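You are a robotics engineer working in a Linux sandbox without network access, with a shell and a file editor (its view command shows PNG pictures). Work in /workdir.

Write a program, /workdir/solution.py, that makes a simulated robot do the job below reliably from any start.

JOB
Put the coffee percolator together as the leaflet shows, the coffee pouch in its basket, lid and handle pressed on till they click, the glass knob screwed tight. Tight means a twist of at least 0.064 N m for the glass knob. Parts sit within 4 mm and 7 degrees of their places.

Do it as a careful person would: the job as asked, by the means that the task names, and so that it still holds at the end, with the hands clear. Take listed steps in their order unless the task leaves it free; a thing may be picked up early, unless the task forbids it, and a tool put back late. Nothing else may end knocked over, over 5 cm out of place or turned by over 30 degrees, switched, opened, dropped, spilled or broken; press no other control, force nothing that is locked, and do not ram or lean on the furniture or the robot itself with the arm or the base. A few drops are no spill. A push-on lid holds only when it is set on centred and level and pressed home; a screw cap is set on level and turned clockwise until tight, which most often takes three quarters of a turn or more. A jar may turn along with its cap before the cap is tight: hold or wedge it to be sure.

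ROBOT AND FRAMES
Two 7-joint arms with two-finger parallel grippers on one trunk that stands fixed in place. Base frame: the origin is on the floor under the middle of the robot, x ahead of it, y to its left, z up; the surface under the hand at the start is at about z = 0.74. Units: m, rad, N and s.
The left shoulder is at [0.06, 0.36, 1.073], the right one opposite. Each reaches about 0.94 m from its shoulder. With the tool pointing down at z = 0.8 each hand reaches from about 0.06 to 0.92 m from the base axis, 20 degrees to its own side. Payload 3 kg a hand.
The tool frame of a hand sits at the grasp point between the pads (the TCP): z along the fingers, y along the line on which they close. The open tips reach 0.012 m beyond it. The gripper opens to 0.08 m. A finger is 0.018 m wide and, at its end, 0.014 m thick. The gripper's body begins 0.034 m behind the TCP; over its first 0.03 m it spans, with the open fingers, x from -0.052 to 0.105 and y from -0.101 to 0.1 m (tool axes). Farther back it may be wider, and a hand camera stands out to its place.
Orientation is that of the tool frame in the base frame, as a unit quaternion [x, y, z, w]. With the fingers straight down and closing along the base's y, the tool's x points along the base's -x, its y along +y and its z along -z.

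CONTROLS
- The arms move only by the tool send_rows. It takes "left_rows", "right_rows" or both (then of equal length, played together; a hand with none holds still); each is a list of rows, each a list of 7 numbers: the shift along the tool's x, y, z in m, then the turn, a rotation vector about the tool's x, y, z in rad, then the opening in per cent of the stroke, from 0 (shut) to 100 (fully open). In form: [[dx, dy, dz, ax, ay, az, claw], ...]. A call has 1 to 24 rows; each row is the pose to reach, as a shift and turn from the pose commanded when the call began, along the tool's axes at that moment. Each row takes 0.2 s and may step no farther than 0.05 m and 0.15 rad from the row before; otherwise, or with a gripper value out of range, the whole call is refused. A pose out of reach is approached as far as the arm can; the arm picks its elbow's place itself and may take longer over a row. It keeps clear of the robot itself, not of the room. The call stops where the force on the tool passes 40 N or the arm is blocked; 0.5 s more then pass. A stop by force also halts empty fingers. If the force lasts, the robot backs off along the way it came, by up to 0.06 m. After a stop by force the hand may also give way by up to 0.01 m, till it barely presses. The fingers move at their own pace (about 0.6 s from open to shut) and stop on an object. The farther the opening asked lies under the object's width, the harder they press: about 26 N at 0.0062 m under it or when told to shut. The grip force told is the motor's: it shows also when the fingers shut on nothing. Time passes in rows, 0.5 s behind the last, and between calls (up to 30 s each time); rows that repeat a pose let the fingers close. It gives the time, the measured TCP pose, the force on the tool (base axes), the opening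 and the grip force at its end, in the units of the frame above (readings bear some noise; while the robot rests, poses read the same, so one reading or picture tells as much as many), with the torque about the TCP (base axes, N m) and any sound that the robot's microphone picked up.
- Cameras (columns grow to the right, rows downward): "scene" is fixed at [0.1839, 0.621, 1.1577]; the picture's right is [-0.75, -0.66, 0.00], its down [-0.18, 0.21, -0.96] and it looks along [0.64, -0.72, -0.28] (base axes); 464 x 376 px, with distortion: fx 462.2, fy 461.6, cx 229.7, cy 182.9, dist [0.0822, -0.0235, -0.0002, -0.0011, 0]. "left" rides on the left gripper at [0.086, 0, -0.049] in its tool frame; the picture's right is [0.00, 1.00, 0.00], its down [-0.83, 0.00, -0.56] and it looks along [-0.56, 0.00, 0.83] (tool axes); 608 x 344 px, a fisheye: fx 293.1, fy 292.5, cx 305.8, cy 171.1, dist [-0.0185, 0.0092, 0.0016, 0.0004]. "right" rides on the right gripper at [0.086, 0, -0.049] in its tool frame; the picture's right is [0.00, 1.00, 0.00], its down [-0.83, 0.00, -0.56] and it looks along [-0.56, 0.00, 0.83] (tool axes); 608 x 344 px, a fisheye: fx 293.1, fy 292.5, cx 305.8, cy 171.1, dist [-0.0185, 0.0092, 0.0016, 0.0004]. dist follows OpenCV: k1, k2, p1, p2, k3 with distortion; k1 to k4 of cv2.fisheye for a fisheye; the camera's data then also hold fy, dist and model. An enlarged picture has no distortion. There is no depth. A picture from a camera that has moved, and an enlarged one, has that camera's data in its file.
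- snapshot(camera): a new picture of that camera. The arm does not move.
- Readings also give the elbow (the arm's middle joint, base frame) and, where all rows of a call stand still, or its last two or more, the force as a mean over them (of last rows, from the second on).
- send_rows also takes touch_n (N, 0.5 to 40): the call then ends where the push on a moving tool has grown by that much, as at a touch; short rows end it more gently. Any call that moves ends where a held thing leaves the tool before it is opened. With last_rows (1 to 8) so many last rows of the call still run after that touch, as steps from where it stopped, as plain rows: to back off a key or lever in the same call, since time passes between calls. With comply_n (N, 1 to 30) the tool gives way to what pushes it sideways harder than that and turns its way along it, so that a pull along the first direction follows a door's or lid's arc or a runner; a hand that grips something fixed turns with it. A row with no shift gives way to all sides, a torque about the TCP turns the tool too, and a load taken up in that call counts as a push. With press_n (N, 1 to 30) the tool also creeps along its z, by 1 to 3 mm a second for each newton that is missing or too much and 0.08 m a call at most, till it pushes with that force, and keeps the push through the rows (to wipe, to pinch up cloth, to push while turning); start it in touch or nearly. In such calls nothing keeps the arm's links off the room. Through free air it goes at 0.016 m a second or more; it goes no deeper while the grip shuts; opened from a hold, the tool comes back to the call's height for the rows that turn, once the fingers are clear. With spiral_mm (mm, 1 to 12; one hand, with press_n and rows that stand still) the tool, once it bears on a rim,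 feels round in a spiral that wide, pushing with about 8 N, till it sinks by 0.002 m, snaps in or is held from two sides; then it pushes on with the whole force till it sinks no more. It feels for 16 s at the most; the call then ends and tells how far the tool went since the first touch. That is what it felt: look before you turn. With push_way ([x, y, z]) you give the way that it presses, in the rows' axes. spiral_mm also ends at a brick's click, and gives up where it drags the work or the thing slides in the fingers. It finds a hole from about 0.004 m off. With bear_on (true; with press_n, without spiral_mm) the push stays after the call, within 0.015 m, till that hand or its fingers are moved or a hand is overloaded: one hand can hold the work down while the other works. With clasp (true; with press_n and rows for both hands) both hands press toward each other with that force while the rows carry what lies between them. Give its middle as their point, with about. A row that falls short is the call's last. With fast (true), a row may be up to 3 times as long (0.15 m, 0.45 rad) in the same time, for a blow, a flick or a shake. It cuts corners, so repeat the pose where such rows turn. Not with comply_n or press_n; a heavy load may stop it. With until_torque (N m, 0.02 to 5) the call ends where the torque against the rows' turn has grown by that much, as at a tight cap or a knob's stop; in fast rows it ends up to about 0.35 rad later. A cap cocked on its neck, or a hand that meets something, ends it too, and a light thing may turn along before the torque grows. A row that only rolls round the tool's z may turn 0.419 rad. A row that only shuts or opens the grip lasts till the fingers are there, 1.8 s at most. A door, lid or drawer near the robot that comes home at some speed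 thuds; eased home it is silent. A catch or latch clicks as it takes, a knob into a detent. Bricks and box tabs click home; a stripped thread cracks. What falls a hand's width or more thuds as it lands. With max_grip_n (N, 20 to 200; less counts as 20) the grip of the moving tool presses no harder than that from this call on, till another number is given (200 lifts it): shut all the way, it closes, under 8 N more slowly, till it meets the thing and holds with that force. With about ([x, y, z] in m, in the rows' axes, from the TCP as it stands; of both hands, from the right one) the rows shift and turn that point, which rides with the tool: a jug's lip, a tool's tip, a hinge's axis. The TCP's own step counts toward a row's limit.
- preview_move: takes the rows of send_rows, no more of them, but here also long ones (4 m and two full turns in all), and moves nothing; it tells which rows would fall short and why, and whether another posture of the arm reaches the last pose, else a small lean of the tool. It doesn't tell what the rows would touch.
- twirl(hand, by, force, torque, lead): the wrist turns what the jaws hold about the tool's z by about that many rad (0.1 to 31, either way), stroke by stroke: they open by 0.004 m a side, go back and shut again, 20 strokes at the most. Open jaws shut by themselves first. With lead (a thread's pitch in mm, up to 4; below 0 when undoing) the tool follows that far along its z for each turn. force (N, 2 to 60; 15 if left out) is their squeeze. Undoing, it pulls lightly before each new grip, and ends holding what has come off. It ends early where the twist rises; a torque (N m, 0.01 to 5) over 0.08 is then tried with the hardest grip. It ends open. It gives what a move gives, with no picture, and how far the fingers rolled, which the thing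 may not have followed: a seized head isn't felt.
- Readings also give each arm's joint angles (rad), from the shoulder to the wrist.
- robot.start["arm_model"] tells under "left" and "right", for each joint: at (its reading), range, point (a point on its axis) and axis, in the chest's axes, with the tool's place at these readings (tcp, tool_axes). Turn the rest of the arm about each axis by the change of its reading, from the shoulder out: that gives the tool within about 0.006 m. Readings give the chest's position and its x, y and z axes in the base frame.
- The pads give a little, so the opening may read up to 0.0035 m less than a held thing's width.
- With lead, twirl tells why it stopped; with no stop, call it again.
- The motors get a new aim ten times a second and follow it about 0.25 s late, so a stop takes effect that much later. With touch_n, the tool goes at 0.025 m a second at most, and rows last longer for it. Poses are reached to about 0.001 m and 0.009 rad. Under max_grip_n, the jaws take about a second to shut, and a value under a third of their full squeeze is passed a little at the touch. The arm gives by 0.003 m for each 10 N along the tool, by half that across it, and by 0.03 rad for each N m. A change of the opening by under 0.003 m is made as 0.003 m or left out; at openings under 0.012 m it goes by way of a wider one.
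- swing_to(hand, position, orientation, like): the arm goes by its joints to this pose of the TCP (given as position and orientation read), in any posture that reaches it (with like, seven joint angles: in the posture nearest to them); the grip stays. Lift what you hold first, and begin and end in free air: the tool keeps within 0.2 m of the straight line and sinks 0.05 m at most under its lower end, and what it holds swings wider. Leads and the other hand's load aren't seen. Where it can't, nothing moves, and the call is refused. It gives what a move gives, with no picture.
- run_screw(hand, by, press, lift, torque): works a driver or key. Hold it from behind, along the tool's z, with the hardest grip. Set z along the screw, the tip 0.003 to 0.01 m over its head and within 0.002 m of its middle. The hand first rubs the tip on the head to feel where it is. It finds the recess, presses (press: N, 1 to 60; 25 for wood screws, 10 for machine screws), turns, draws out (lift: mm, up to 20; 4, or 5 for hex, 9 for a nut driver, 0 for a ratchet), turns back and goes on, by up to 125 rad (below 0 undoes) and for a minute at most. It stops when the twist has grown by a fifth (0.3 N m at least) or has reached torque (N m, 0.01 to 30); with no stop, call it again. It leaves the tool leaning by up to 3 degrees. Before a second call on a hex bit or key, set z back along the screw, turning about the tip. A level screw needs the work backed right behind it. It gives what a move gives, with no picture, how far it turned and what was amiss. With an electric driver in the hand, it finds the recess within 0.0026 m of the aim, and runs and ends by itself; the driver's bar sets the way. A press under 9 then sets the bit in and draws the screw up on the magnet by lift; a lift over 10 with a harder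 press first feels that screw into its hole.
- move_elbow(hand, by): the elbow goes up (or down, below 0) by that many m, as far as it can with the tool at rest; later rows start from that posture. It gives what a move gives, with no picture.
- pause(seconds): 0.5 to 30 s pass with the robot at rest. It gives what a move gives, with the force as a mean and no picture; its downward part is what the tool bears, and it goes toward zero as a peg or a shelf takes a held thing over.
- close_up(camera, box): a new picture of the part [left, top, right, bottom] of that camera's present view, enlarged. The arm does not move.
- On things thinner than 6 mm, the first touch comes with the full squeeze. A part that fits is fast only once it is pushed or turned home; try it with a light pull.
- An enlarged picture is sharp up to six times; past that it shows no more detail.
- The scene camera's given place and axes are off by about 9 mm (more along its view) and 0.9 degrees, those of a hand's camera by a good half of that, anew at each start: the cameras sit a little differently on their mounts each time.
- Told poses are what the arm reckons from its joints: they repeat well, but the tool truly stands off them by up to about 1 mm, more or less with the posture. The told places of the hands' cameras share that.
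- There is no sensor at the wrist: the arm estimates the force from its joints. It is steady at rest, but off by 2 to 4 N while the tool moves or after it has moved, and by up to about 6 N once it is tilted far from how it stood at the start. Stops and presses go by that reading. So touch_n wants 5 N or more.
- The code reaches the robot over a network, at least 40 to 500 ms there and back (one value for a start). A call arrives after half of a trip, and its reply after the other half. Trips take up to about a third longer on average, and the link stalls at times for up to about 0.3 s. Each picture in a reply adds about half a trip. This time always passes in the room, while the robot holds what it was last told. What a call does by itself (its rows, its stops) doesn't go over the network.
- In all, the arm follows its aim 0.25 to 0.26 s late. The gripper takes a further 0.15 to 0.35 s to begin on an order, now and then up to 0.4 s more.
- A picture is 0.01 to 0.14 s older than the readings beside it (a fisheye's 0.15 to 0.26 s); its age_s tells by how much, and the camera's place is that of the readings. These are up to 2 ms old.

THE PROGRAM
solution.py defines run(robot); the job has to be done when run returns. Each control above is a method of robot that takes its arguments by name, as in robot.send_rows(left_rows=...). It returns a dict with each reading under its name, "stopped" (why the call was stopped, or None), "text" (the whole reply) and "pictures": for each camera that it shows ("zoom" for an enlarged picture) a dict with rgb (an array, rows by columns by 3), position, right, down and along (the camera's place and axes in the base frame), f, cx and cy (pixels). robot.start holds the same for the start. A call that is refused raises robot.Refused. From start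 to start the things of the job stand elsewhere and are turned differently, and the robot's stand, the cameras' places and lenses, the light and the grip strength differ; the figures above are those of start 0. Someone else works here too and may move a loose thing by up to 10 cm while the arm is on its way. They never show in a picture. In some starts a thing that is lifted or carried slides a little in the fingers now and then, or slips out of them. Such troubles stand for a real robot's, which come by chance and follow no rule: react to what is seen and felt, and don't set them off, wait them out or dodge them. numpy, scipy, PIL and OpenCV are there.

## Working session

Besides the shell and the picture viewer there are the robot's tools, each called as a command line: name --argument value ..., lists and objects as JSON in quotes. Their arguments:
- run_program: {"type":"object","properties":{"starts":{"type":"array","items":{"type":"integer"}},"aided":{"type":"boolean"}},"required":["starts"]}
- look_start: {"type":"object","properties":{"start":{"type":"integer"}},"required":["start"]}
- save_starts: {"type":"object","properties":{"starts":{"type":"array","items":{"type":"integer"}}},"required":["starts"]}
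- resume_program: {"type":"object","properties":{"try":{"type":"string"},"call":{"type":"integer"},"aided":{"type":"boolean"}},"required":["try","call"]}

Start 0 reads:
clock: 0.0
left_position: [0.5977, 0.3002, 1.1016]
left_orientation: [-0.001, 1.0, 0.0, 0.0]
left_force: [0.0, 0.0, 0.0]
left_torque: [0.0, 0.0, 0.0]
left_width: 0.0801
left_finger_force: 0.1
left_joint angles: [0.066, -0.042, 0.044, 2.039, 0.002, 1.145, 0.112]
left_elbow: [0.1291, 0.352, 1.3919]
right_position: [0.5408, -0.2893, 1.0297]
right_orientation: [0.0, 1.0, 0.0, 0.0]
right_force: [0.0, 0.0, 0.0]
right_torque: [0.0, 0.0, 0.0]
right_width: 0.0801
right_finger_force: 0.0
right_joint angles: [0.063, -0.134, 0.08, 2.337, 0.014, 0.939, 0.136]
right_elbow: [0.0991, -0.3511, 1.3971]
chest position: [-0.0001, 0.0001, 1.0731]
chest axes: [[1.0, 0.0, 0.0], [0.0, 1.0, 0.0], [0.0, 0.0, 1.0]]
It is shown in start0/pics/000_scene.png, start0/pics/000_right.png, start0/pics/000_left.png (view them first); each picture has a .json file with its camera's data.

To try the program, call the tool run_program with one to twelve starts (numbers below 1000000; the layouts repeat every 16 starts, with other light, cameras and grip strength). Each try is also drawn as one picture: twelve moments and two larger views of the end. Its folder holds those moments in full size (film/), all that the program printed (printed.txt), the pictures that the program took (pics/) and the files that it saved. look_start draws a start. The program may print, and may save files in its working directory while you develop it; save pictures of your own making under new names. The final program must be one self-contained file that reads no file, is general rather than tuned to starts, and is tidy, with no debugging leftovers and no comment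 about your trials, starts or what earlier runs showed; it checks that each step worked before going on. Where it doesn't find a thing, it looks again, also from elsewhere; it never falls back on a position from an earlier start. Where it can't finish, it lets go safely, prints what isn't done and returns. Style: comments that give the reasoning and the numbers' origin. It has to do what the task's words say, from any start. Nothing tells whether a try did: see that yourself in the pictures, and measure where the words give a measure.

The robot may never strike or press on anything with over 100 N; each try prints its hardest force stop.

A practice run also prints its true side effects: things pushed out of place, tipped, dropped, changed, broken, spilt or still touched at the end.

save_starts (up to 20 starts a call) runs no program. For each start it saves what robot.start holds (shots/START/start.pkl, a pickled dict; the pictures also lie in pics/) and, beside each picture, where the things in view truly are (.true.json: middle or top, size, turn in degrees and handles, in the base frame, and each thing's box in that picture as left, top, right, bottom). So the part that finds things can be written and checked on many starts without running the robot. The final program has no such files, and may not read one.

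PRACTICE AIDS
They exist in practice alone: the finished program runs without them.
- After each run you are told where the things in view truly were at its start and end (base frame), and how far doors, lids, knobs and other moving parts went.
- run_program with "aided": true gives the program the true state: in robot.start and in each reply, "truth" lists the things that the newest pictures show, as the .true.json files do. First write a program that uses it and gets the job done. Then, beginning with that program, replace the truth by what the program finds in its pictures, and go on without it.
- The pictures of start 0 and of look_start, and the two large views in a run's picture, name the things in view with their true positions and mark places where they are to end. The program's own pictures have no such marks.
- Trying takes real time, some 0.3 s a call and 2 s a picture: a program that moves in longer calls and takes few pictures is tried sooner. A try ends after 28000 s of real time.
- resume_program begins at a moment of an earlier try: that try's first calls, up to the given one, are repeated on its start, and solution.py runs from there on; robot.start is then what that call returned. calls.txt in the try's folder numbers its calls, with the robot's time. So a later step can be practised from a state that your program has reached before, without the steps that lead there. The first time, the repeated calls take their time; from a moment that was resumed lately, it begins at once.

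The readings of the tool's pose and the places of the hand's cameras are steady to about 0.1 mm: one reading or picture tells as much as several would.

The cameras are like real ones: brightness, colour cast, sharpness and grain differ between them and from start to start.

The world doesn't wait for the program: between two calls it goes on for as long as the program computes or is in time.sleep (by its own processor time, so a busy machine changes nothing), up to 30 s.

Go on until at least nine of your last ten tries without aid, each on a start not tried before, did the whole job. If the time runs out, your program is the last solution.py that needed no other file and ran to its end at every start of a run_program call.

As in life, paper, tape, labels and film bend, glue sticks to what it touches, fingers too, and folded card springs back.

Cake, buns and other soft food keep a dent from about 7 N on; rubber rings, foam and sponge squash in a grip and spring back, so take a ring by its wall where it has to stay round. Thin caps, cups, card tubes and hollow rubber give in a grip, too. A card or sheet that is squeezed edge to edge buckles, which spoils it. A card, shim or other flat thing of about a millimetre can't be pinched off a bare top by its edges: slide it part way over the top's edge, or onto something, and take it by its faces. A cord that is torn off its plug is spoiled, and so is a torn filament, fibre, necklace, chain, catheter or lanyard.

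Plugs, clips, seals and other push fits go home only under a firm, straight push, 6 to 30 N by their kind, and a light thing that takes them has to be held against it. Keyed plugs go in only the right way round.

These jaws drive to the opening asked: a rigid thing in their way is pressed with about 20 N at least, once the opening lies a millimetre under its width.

```bash
cd /workdir; ls -laR . | head -50; cat start0/pics/*.json; nproc; free -g; python3 -c "import cv2,scipy,numpy;print(cv2.__version__,scipy.__version__,numpy.__version__)"
```

```text
.:
total 16
drwxr-xr-x  4 agent agent 4096 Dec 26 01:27 .
drwxr-xr-x 22 root  root  4096 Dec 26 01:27 ..
drwxr-xr-x  2 agent agent 4096 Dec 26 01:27 pics
drwxr-xr-x  3 agent agent 4096 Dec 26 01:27 start0

./pics:
total 8
drwxr-xr-x 2 agent agent 4096 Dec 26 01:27 .
drwxr-xr-x 4 agent agent 4096 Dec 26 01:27 ..

./start0:
total 12
drwxr-xr-x 3 agent agent 4096 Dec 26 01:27 .
drwxr-xr-x 4 agent agent 4096 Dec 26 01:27 ..
drwxr-xr-x 2 agent agent 4096 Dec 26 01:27 pics

./start0/pics:
total 788
drwxr-xr-x 2 agent agent   4096 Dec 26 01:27 .
drwxr-xr-x 3 agent agent   4096 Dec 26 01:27 ..
-rw-r--r-- 1 agent agent    272 Jan  1  1970 000_left.json
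-rw-r--r-- 1 agent agent 286618 Jan  1  1970 000_left.png
-rw-r--r-- 1 agent agent    269 Jan  1  1970 000_right.json
-rw-r--r-- 1 agent agent 269103 Jan  1  1970 000_right.png
-rw-r--r-- 1 agent agent    277 Jan  1  1970 000_scene.json
-rw-r--r-- 1 agent agent 227412 Jan  1  1970 000_scene.png
{"position": [0.5109, 0.2998, 1.1496], "right": [-0.0014, 1.0, -0.0005], "down": [0.8277, 0.0015, 0.5613], "along": [0.5613, 0.0003, -0.8277], "f": 293.1, "cx": 305.8, "cy": 171.1, "fy": 292.5, "dist": [-0.0185, 0.0092, 0.0016, 0.0004], "model": "fisheye", "age_s": 0.244}{"position": [0.4552, -0.2886, 1.0773], "right": [0.0015, 1.0, 0.001], "down": [0.8277, -0.0018, 0.5612], "along": [0.5613, -0.0, -0.8277], "f": 293.1, "cx": 305.8, "cy": 171.1, "fy": 292.5, "dist": [-0.0185, 0.0092, 0.0016, 0.0004], "model": "fisheye", "age_s": 0.228}{"position": [0.1839, 0.621, 1.1577], "right": [-0.7499, -0.6616, 0.0], "down": [-0.1823, 0.2066, -0.9613], "along": [0.636, -0.7209, -0.2755], "f": 462.2, "cx": 229.7, "cy": 182.9, "fy": 461.6, "dist": [0.0822, -0.0235, -0.0002, -0.0011, 0], "model": "radial", "age_s": 0.053}2
               total        used        free      shared  buff/cache   available
Mem:               3           0           3           0           0           3
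Swap:              0           0           0
4.12.0 1.16.1 2.3.5
```

View /workdir/start0/pics/000_scene.png

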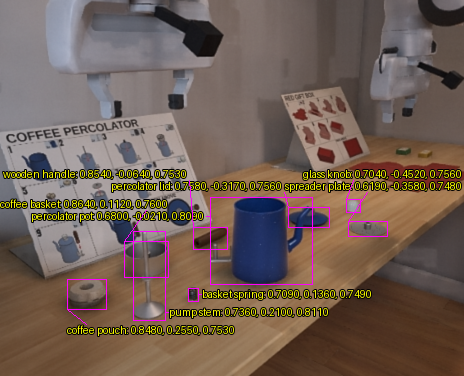

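View /workdir/start0/pics/000_right.png

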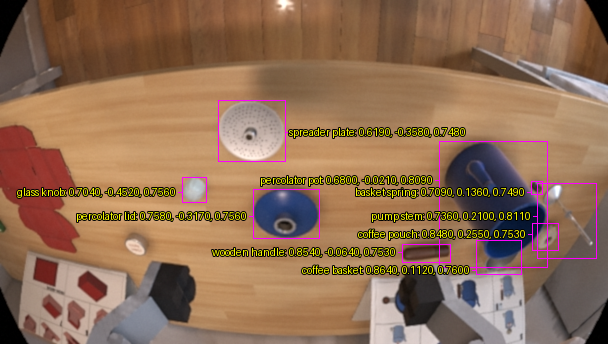

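View /workdir/start0/pics/000_left.png

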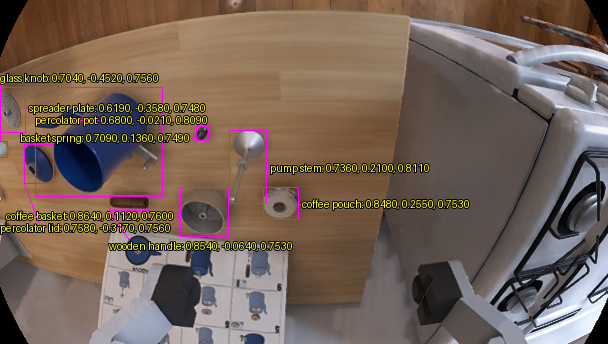

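save_starts --starts '[0,1,2,3,4,5,6,7,8,9,10,11,12,13,14,15]'

```text
shots/0: start.pkl, pics/000_scene.true.json, pics/000_right.true.json, pics/000_left.true.json
shots/1: start.pkl, pics/000_scene.true.json, pics/000_right.true.json, pics/000_left.true.json
shots/2: start.pkl, pics/000_scene.true.json, pics/000_right.true.json, pics/000_left.true.json
shots/3: start.pkl, pics/000_scene.true.json, pics/000_right.true.json, pics/000_left.true.json
shots/4: start.pkl, pics/000_scene.true.json, pics/000_right.true.json, pics/000_left.true.json
shots/5: start.pkl, pics/000_scene.true.json, pics/000_right.true.json, pics/000_left.true.json
shots/6: start.pkl, pics/000_scene.true.json, pics/000_right.true.json, pics/000_left.true.json
shots/7: start.pkl, pics/000_scene.true.json, pics/000_right.true.json, pics/000_left.true.json
shots/8: start.pkl, pics/000_scene.true.json, pics/000_right.true.json, pics/000_left.true.json
shots/9: start.pkl, pics/000_scene.true.json, pics/000_right.true.json, pics/000_left.true.json
shots/10: start.pkl, pics/000_scene.true.json, pics/000_right.true.json, pics/000_left.true.json
shots/11: start.pkl, pics/000_scene.true.json, pics/000_right.true.json, pics/000_left.true.json
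shots/12: start.pkl, pics/000_scene.true.json, pics/000_right.true.json, pics/000_left.true.json
shots/13: start.pkl, pics/000_scene.true.json, pics/000_right.true.json, pics/000_left.true.json
shots/14: start.pkl, pics/000_scene.true.json, pics/000_right.true.json, pics/000_left.true.json
shots/15: start.pkl, pics/000_scene.true.json, pics/000_right.true.json, pics/000_left.true.json
```

```bash
cd /workdir; cat > solution.py <<'EOF'
import numpy as np
def run(robot):
    print(robot.start.keys())
    for k,v in robot.start.items():
        if k!='pictures': print(k, v)
    r=robot.close_up(camera='scene', box=[0,105,200,290])
    print(r['text'])
    print({k:v for k,v in r['pictures']['zoom'].items() if k!='rgb'}, r['pictures']['zoom']['rgb'].shape)
    robot.close_up(camera='scene', box=[0,110,100,200])
    robot.close_up(camera='scene', box=[80,110,180,200])
    robot.close_up(camera='scene', box=[10,185,110,280])
    robot.close_up(camera='scene', box=[90,170,200,260])
    robot.close_up(camera='scene', box=[50,220,210,330])
    robot.close_up(camera='scene', box=[180,180,330,310])
    robot.close_up(camera='scene', box=[280,180,400,260])
    r=robot.close_up(camera='left', box=[160,110,310,250])
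    print({k:v for k,v in r['pictures']['zoom'].items() if k!='rgb'}, r['pictures']['zoom']['rgb'].shape)
    robot.close_up(camera='left', box=[30,80,180,220])
    robot.close_up(camera='right', box=[170,90,330,250])
    print([m for m in dir(robot) if not m.startswith('_')])
EOF
```

```text
(no output)
```

run_program --starts '[0]' --aided true

```text
start 0: the program ran to its end; ended at 7 s after 11 calls; force stops 0; side effects: none; picture: runs/002_start0/film.png
truly, at the start (base frame, m): percolator pot middle [0.68, -0.021, 0.809], turned 46.0 degrees; pump stem middle [0.736, 0.21, 0.811], turned 137.0 degrees; basket spring middle [0.709, 0.136, 0.749], turned 103.0 degrees; coffee basket middle [0.864, 0.112, 0.76], turned -179.0 degrees; coffee pouch middle [0.848, 0.255, 0.753], turned 118.0 degrees; spreader plate middle [0.619, -0.358, 0.748], turned 165.0 degrees; percolator lid middle [0.758, -0.317, 0.756], turned -27.0 degrees; glass knob middle [0.704, -0.452, 0.756], turned 92.0 degrees; wooden handle middle [0.854, -0.064, 0.753], turned 90.0 degrees
truly, at the end (base frame, m): percolator pot middle [0.68, -0.021, 0.809], turned 46.0 degrees; pump stem middle [0.736, 0.21, 0.811], turned 137.0 degrees; basket spring middle [0.709, 0.136, 0.749], turned 103.0 degrees; coffee basket middle [0.864, 0.112, 0.76], turned -179.0 degrees; coffee pouch middle [0.848, 0.255, 0.753], turned 118.0 degrees; spreader plate middle [0.619, -0.358, 0.748], turned 165.0 degrees; percolator lid middle [0.758, -0.317, 0.756], turned -27.0 degrees; glass knob middle [0.704, -0.452, 0.756], turned 92.0 degrees; wooden handle middle [0.854, -0.064, 0.753], turned 90.0 degrees
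yaw': -27.0, 'tilt': 0, 'foot_top_z': [0.74, 0.772]}, {'name': 'glass knob', 'centre': [0.704, -0.452, 0.756], 'size': [0.032, 0.032, 0.033], 'yaw': 92.0, 'tilt': 0, 'foot_top_z': [0.74, 0.773]}, {'name': 'wooden handle', 'centre': [0.854, -0.064, 0.753], 'size': [0.026, 0.026, 0.091], 'yaw': 90.0, 'tilt': 89, 'foot_top_z': [0.739, 0.766]}]
arm_model {'left': {'at': [0.06685, -0.04136, 0.04311, 2.03785, 0.00244, 1.14529, 0.11118], 'range': [[-2.86234, 2.86234], [-1.72788, 1.72788], [-2.86234, 2.86234], [0.10472, 3.03687], [-2.86234, 2.86234], [-0.57596, 3.12414], [-3.64774, 2.07694]], 'point': [[0.06, 0.36, 0.0], [0.06, 0.36, 0.0], [0.047, 0.3609, 0.3157], [0.1289, 0.3518, 0.3191], [0.5104, 0.3099, 0.2357], [0.5104, 0.3099, 0.2357], [0.5978, 0.3003, 0.1287]], 'axis': [[0.0, 0.0, -1.0], [0.0668, 0.9978, 0.0], [0.0413, -0.0028, -0.9991], [0.1097, 0.994, 0.0018], [-0.9053, 0.0992, 0.413], [0.1087, 0.9941, -0.0004], [0.0003, 0.0004, 1.0]], 'slides': [False, False, False, False, False, False, False], 'tcp': [0.5978, 0.3002, 0.0287], 'tool_axes': [[-1.0, -0.0022, 0.0003], [-0.0022, 1.0, -0.0004], [-0.0003, -0.0004, -1.0]]}, 'right': {'at': [0.06353, -0.13404, 0.08046, 2.33665, 0.01414, 0.93916, 0.13561], 'range': [[-2.86234, 2.86234], [-1.72788, 1.72788], [-2.86234, 2.86234], [0.10472, 3.03687], [-2.86234, 2.86234], [-0.57596, 3.12414], [-3.64774, 2.07694]], 'point': [[0.06, -0.36, 0.0], [0.06, -0.36, 0.0], [0.0179, -0.3627, 0.3132], [0.0988, -0.3509, 0.3242], [0.4539, -0.3014, 0.1638], [0.4539, -0.3014, 0.1638], [0.541, -0.2895, 0.0567]], 'axis': [[0.0, 0.0, 1.0], [-0.0636, 0.998, 0.0], [-0.1333, -0.0085, 0.991], [-0.1428, 0.9897, -0.0107], [0.7993, 0.109, -0.5909], [-0.1345, 0.9909, 0.0007], [-0.0006, 0.0007, -1.0]], 'slides': [False, False, False, False, False, False, False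], 'tcp': [0.5409, -0.2894, -0.0433], 'tool_axes': [[-1.0, 0.0006, 0.0006], [0.0006, 1.0, 0.0007], [-0.0006, 0.0007, -1.0]]}}
2.06 times; it has an f, cx and cy of its own
{'position': array([0.1839, 0.621 , 1.1577]), 'right': array([-0.7499, -0.6616,  0.    ]), 'down': array([-0.1823,  0.2066, -0.9613]), 'along': array([ 0.636 , -0.7209, -0.2755]), 'f': 952.6, 'cx': 483.6, 'cy': 160.1, 'age_s': 0.026} (380, 464, 3)
{'position': array([0.5109, 0.2998, 1.1496]), 'right': array([-1.4e-03,  1.0e+00, -5.0e-04]), 'down': array([0.8277, 0.0014, 0.5613]), 'along': array([ 5.613e-01,  3.000e-04, -8.277e-01]), 'f': 1054.9, 'cx': 592.2, 'cy': 266.1, 'age_s': 0.223} (608, 608, 3)
['Refused', 'start']
```

```bash
cd /workdir; ls runs/002_start0 runs/002_start0/*/; cat runs/002_start0/printed.txt | cut -c1-3000; cat shots/0/pics/000_scene.true.json; cat runs/002_start0/calls.txt
```

```text
runs/002_start0:
calls.txt
film
film.png
pics
printed.txt
solution.py

runs/002_start0/film/:
00_0s.png
01_0s.png
02_0s.png
03_6s.png
04_6s.png
05_6s.png
06_6s.png
07_6s.png
08_6s.png
09_7s.png
10_7s.png
11_7s.png

runs/002_start0/pics/:
000_left.json
000_left.png
000_right.json
000_right.png
000_scene.json
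000_scene.png
001_zoom.json
001_zoom.png
002_zoom.json
002_zoom.png
003_zoom.json
003_zoom.png
004_zoom.json
004_zoom.png
005_zoom.json
005_zoom.png
006_zoom.json
006_zoom.png
007_zoom.json
007_zoom.png
008_zoom.json
008_zoom.png
009_zoom.json
009_zoom.png
011_zoom.json
011_zoom.png
012_zoom.json
012_zoom.png
dict_keys(['stopped', 'text', 'clock', 'left_position', 'left_orientation', 'left_force', 'left_torque', 'left_width', 'left_finger_force', 'left_joint angles', 'left_elbow', 'right_position', 'right_orientation', 'right_force', 'right_torque', 'right_width', 'right_finger_force', 'right_joint angles', 'right_elbow', 'chest position', 'chest axes', 'truth', 'pictures', 'arm_model'])
stopped None
text clock: 0.0
left_position: [0.5977, 0.3002, 1.1016]
left_orientation: [-0.001, 1.0, 0.0, 0.0]
left_force: [0.0, 0.0, 0.0]
left_torque: [0.0, 0.0, 0.0]
left_width: 0.0801
left_finger_force: 0.1
left_joint angles: [0.066, -0.042, 0.044, 2.039, 0.002, 1.145, 0.112]
left_elbow: [0.1291, 0.352, 1.3919]
right_position: [0.5408, -0.2893, 1.0297]
right_orientation: [0.0, 1.0, 0.0, 0.0]
right_force: [0.0, 0.0, 0.0]
right_torque: [0.0, 0.0, 0.0]
right_width: 0.0801
right_finger_force: 0.0
right_joint angles: [0.063, -0.134, 0.08, 2.337, 0.014, 0.939, 0.136]
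right_elbow: [0.0991, -0.3511, 1.3971]
chest position: [-0.0001, 0.0001, 1.0731]
chest axes: [[1.0, 0.0, 0.0], [0.0, 1.0, 0.0], [0.0, 0.0, 1.0]]
clock 0.0
left_position [0.5977, 0.3002, 1.1016]
left_orientation [-0.001, 1.0, 0.0, 0.0]
left_force [0.0, 0.0, 0.0]
left_torque [0.0, 0.0, 0.0]
left_width 0.0801
left_finger_force 0.1
left_joint angles [0.066, -0.042, 0.044, 2.039, 0.002, 1.145, 0.112]
left_elbow [0.1291, 0.352, 1.3919]
right_position [0.5408, -0.2893, 1.0297]
right_orientation [0.0, 1.0, 0.0, 0.0]
right_force [0.0, 0.0, 0.0]
right_torque [0.0, 0.0, 0.0]
right_width 0.0801
right_finger_force 0.0
right_joint angles [0.063, -0.134, 0.08, 2.337, 0.014, 0.939, 0.136]
right_elbow [0.0991, -0.3511, 1.3971]
chest position [-0.0001, 0.0001, 1.0731]
chest axes [[1.0, 0.0, 0.0], [0.0, 1.0, 0.0], [0.0, 0.0, 1.0]]
truth [{'name': 'percolator pot', 'centre': [0.68, -0.021, 0.809], 'size': [0.196, 0.112, 0.138], 'yaw': 46.0, 'tilt': 0, 'foot_top_z': [0.74, 0.878]}, {'name': 'pump stem', 'centre': [0.736, 0.21, 0.811], 'size': [0.052, 0.052, 0.142], 'yaw': 137.0, 'tilt': 0, 'foot_top_z': [0.74, 0.882]}, {'name': 'basket spring', 'centre': [0.709, 0.136, 0.749], 'size': [0.016, 0.016, 0.018], 'yaw': 103.0, 'tilt': 0, 'foot_top_z': [0.74, 0.758]}, {'name': 'coffee basket', 'centre': [0.864, 0.112, 0.76], 'size': [0.085, 0.085, 0.04], 'yaw': -179.0, 'tilt': 0, 'foot_top_z': [0.74, 0.78]}, {'name': 'coffee pouch', 'centre': [0.848, 0.255, 0.753], 'size': [0.06, 0.06, 0.026], 'yaw': 118.0, 'tilt': 0, 'foot_top_z': [0.74, 0.766]}, {'name': 'spreader plate', 'centre': [0.619, -0.358, 0.748], 'size': [0.087, 0.087, 0.016], 'yaw': 165.0, 'tilt': 0, 'foot_top_z': [0.74, 0.756]}, {'name': 'percolator lid', 'centre': [0.758, -0.317, 0.756], 'size': [0.1, 0.1, 0.032], 'yaw': -27.0, 'tilt':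 0, 'foot_top_z': [0.74, 0.772]}, {'name': 'glass knob', 'centre': [0.704, -0.452, 0.756], 'size': [0.032, 0.032, 0.033], 'yaw': 92.0, 'tilt': 0, 'foot_top_z': [0.74, 0.773]}, {'name': 'wooden handle', 'centre': [0.854, -0.064, 0.753], 'size': [0.026, 0.026, 0.091], 'yaw': 90.0, 'tilt': 89, 'foot_top_z': [0.739, 0.766]}]
arm_model {'left': {'at': [0.06685, -0.04136, 0.04311, 2.03785, 0.00244, 1.14529, 0.11118], 'range': [[-2.86234, 2.86234], [-1.72788, 1.72788], [-2.86234, 2.86234], [0.10472, 3.03687], [-2.86234, 2.86234], [-0.57596, 3.12414], [-3.64774, 2.07694]], 'point': [[0.06, 0.36, 0.0], [0.06, 0.36, 0.0], [0.047, 0.3609, 0.3157], [0.1289, 0.3518, 0.3191], [0.5104, 0.3099, 0.2357], [0.5104, 0.3099, 0.2357], [0.5978, 0.3003, 0.1287]], 'axis': [[0.0, 0.0, -1.0], [0.0668, 0.9978, 0.0], [0.0413, -0.0028, -0.9991], [0.1097, 0.994, 0.0018], [-0.9053, 0.0992, 0.413], [0.1087, 0.9941, -0.0004], [0.0003, 0.0004, 1.0]], 'slides': [False, False, False, False, False, False, False], 'tcp': [0.5978, 0.3002, 0.0287], 'tool_axes': [[-1.0, -0.0022, 0.0003], [-0.0022, 1.0, -0.0004], [-0.0003, -0.0004, -1.0]]}, 'right': {'at': [0.06353, -0.13404, 0.08046, 2.33665, 0.01414, 0.93916, 0.13561], 'range': [[-2.86234, 2.86234], [-1.72788, 1.72788], [-2.86234, 2.86234], [0.10472, 3.03687], [-2.86234, 2.86234], [-0.57596, 3.12414], [-3.64774, 2.07694]], 'point': [[0.06, -0.36, 0.0], [0.06, -0.36, 0.0], [0.0179, -0.3627, 0.3132], [0.0988, -0.3509, 0.3242], [0.4539, -0.3014, 0.1638], [0.4539, -0.3014, 0.1638], [0.541, -0.2895, 0.0567]], 'axis': [[0.0, 0.0, 1.0], [-0.0636, 0.998, 0.0], [-0.1333, -0.0085, 0.991], [-0.1428, 0.9897, -0.0107], [0.7993, 0.109, -0.5909], [-0.1345, 0.9909, 0.0007], [-0.0006, 0.0007, -1.0]], 'slides': [False, False, False, False, False, False, False], 'tcp': [0.5409, -0.2894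, -0.0433], 'tool_axes': [[-1.0, 0.0006, 0.0006], [0.0006, 1.0, 0.0007], [-0.0006, 0.0007, -1.0]]}}
2.06 times; it has an f, cx and cy of its own
{'position': array([0.1839, 0.621 , 1.1577]), 'right': array([-0.7499, -0.6616,  0.    ]), 'down': array([-0.1823,  0.2066, -0.9613]), 'along': array([ 0.636 , -0.7209, -0.2755]), 'f': 952.6, 'cx': 483.6, 'cy': 160.1, 'age_s': 0.026} (380, 464, 3)
{'position': array([0.5109, 0.2998, 1.1496]), 'right': array([-1.4e-03,  1.0e+00, -5.0e-04]), 'down': array([0.8277, 0.0014, 0.5613]), 'along': array([ 5.613e-01,  3.000e-04, -8.277e-01]), 'f': 1054.9, 'cx': 592.2, 'cy': 266.1, 'age_s': 0.223} (608, 608, 3)
['Refused', 'start']
{"time_s": 0.0, "things": [{"name": "percolator pot", "centre": [0.68, -0.021, 0.809], "size": [0.196, 0.112, 0.138], "yaw": 46.0, "tilt": 0, "foot_top_z": [0.74, 0.878], "box": [210, 197, 312, 284]}, {"name": "pump stem", "centre": [0.736, 0.21, 0.811], "size": [0.052, 0.052, 0.142], "yaw": 137.0, "tilt": 0, "foot_top_z": [0.74, 0.882], "box": [133, 231, 165, 320]}, {"name": "basket spring", "centre": [0.709, 0.136, 0.749], "size": [0.016, 0.016, 0.018], "yaw": 103.0, "tilt": 0, "foot_top_z": [0.74, 0.758], "box": [188, 288, 198, 301]}, {"name": "coffee basket", "centre": [0.864, 0.112, 0.76], "size": [0.085, 0.085, 0.04], "yaw": -179.0, "tilt": 0, "foot_top_z": [0.74, 0.78], "box": [124, 241, 168, 277]}, {"name": "coffee pouch", "centre": [0.848, 0.255, 0.753], "size": [0.06, 0.06, 0.026], "yaw": 118.0, "tilt": 0, "foot_top_z": [0.74, 0.766], "box": [67, 279, 106, 309]}, {"name": "spreader plate", "centre": [0.619, -0.358, 0.748], "size": [0.087, 0.087, 0.016], "yaw": 165.0, "tilt": 0, "foot_top_z": [0.74, 0.756], "box": [348, 221, 387, 236]}, {"name": "percolator lid", "centre": [0.758, -0.317, 0.756], "size":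 [0.1, 0.1, 0.032], "yaw": -27.0, "tilt": 0, "foot_top_z": [0.74, 0.772], "box": [288, 207, 329, 227]}, {"name": "glass knob", "centre": [0.704, -0.452, 0.756], "size": [0.032, 0.032, 0.033], "yaw": 92.0, "tilt": 0, "foot_top_z": [0.74, 0.773], "box": [346, 199, 360, 212]}, {"name": "wooden handle", "centre": [0.854, -0.064, 0.753], "size": [0.026, 0.026, 0.091], "yaw": 90.0, "tilt": 89, "foot_top_z": [0.739, 0.766], "box": [193, 227, 227, 249]}]}1 0.2 s close_up
2 0.9 s close_up
3 1.6 s close_up
4 2.3 s close_up
5 2.9 s close_up
6 3.5 s close_up
7 4.2 s close_up
8 4.8 s close_up
9 5.5 s close_up
10 6.2 s close_up
11 6.8 s close_up
```

```bash
cd /workdir; cat > mont.py <<'EOF'
import sys
from PIL import Image, ImageDraw
def mont(files, out, cols=3, w=None, label=True):
    ims=[Image.open(f).convert('RGB') for f in files]
    if w: ims=[i.resize((w,int(i.height*w/i.width)),Image.LANCZOS) for i in ims]
    W=max(i.width for i in ims); H=max(i.height for i in ims)
    rows=(len(ims)+cols-1)//cols
    M=Image.new('RGB',(W*cols,H*rows))
    for k,i in enumerate(ims):
        M.paste(i,((k%cols)*W,(k//cols)*H))
        if label: ImageDraw.Draw(M).text(((k%cols)*W+3,(k//cols)*H+3),'/'.join(files[k].split('/')[-3:]),fill=(255,255,0))
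    M.save(out)
if __name__=='__main__':
    out=sys.argv[1]; cols=int(sys.argv[2]); w=int(sys.argv[3]) or None
    mont(sys.argv[4:],out,cols,w)
EOF
python3 mont.py /tmp/a.png 2 800 runs/002_start0/pics/00[2-5]_zoom.png; python3 mont.py /tmp/b.png 3 600 runs/002_start0/pics/00[6-9]_zoom.png runs/002_start0/pics/01*_zoom.png
```

```text
(no output)
```

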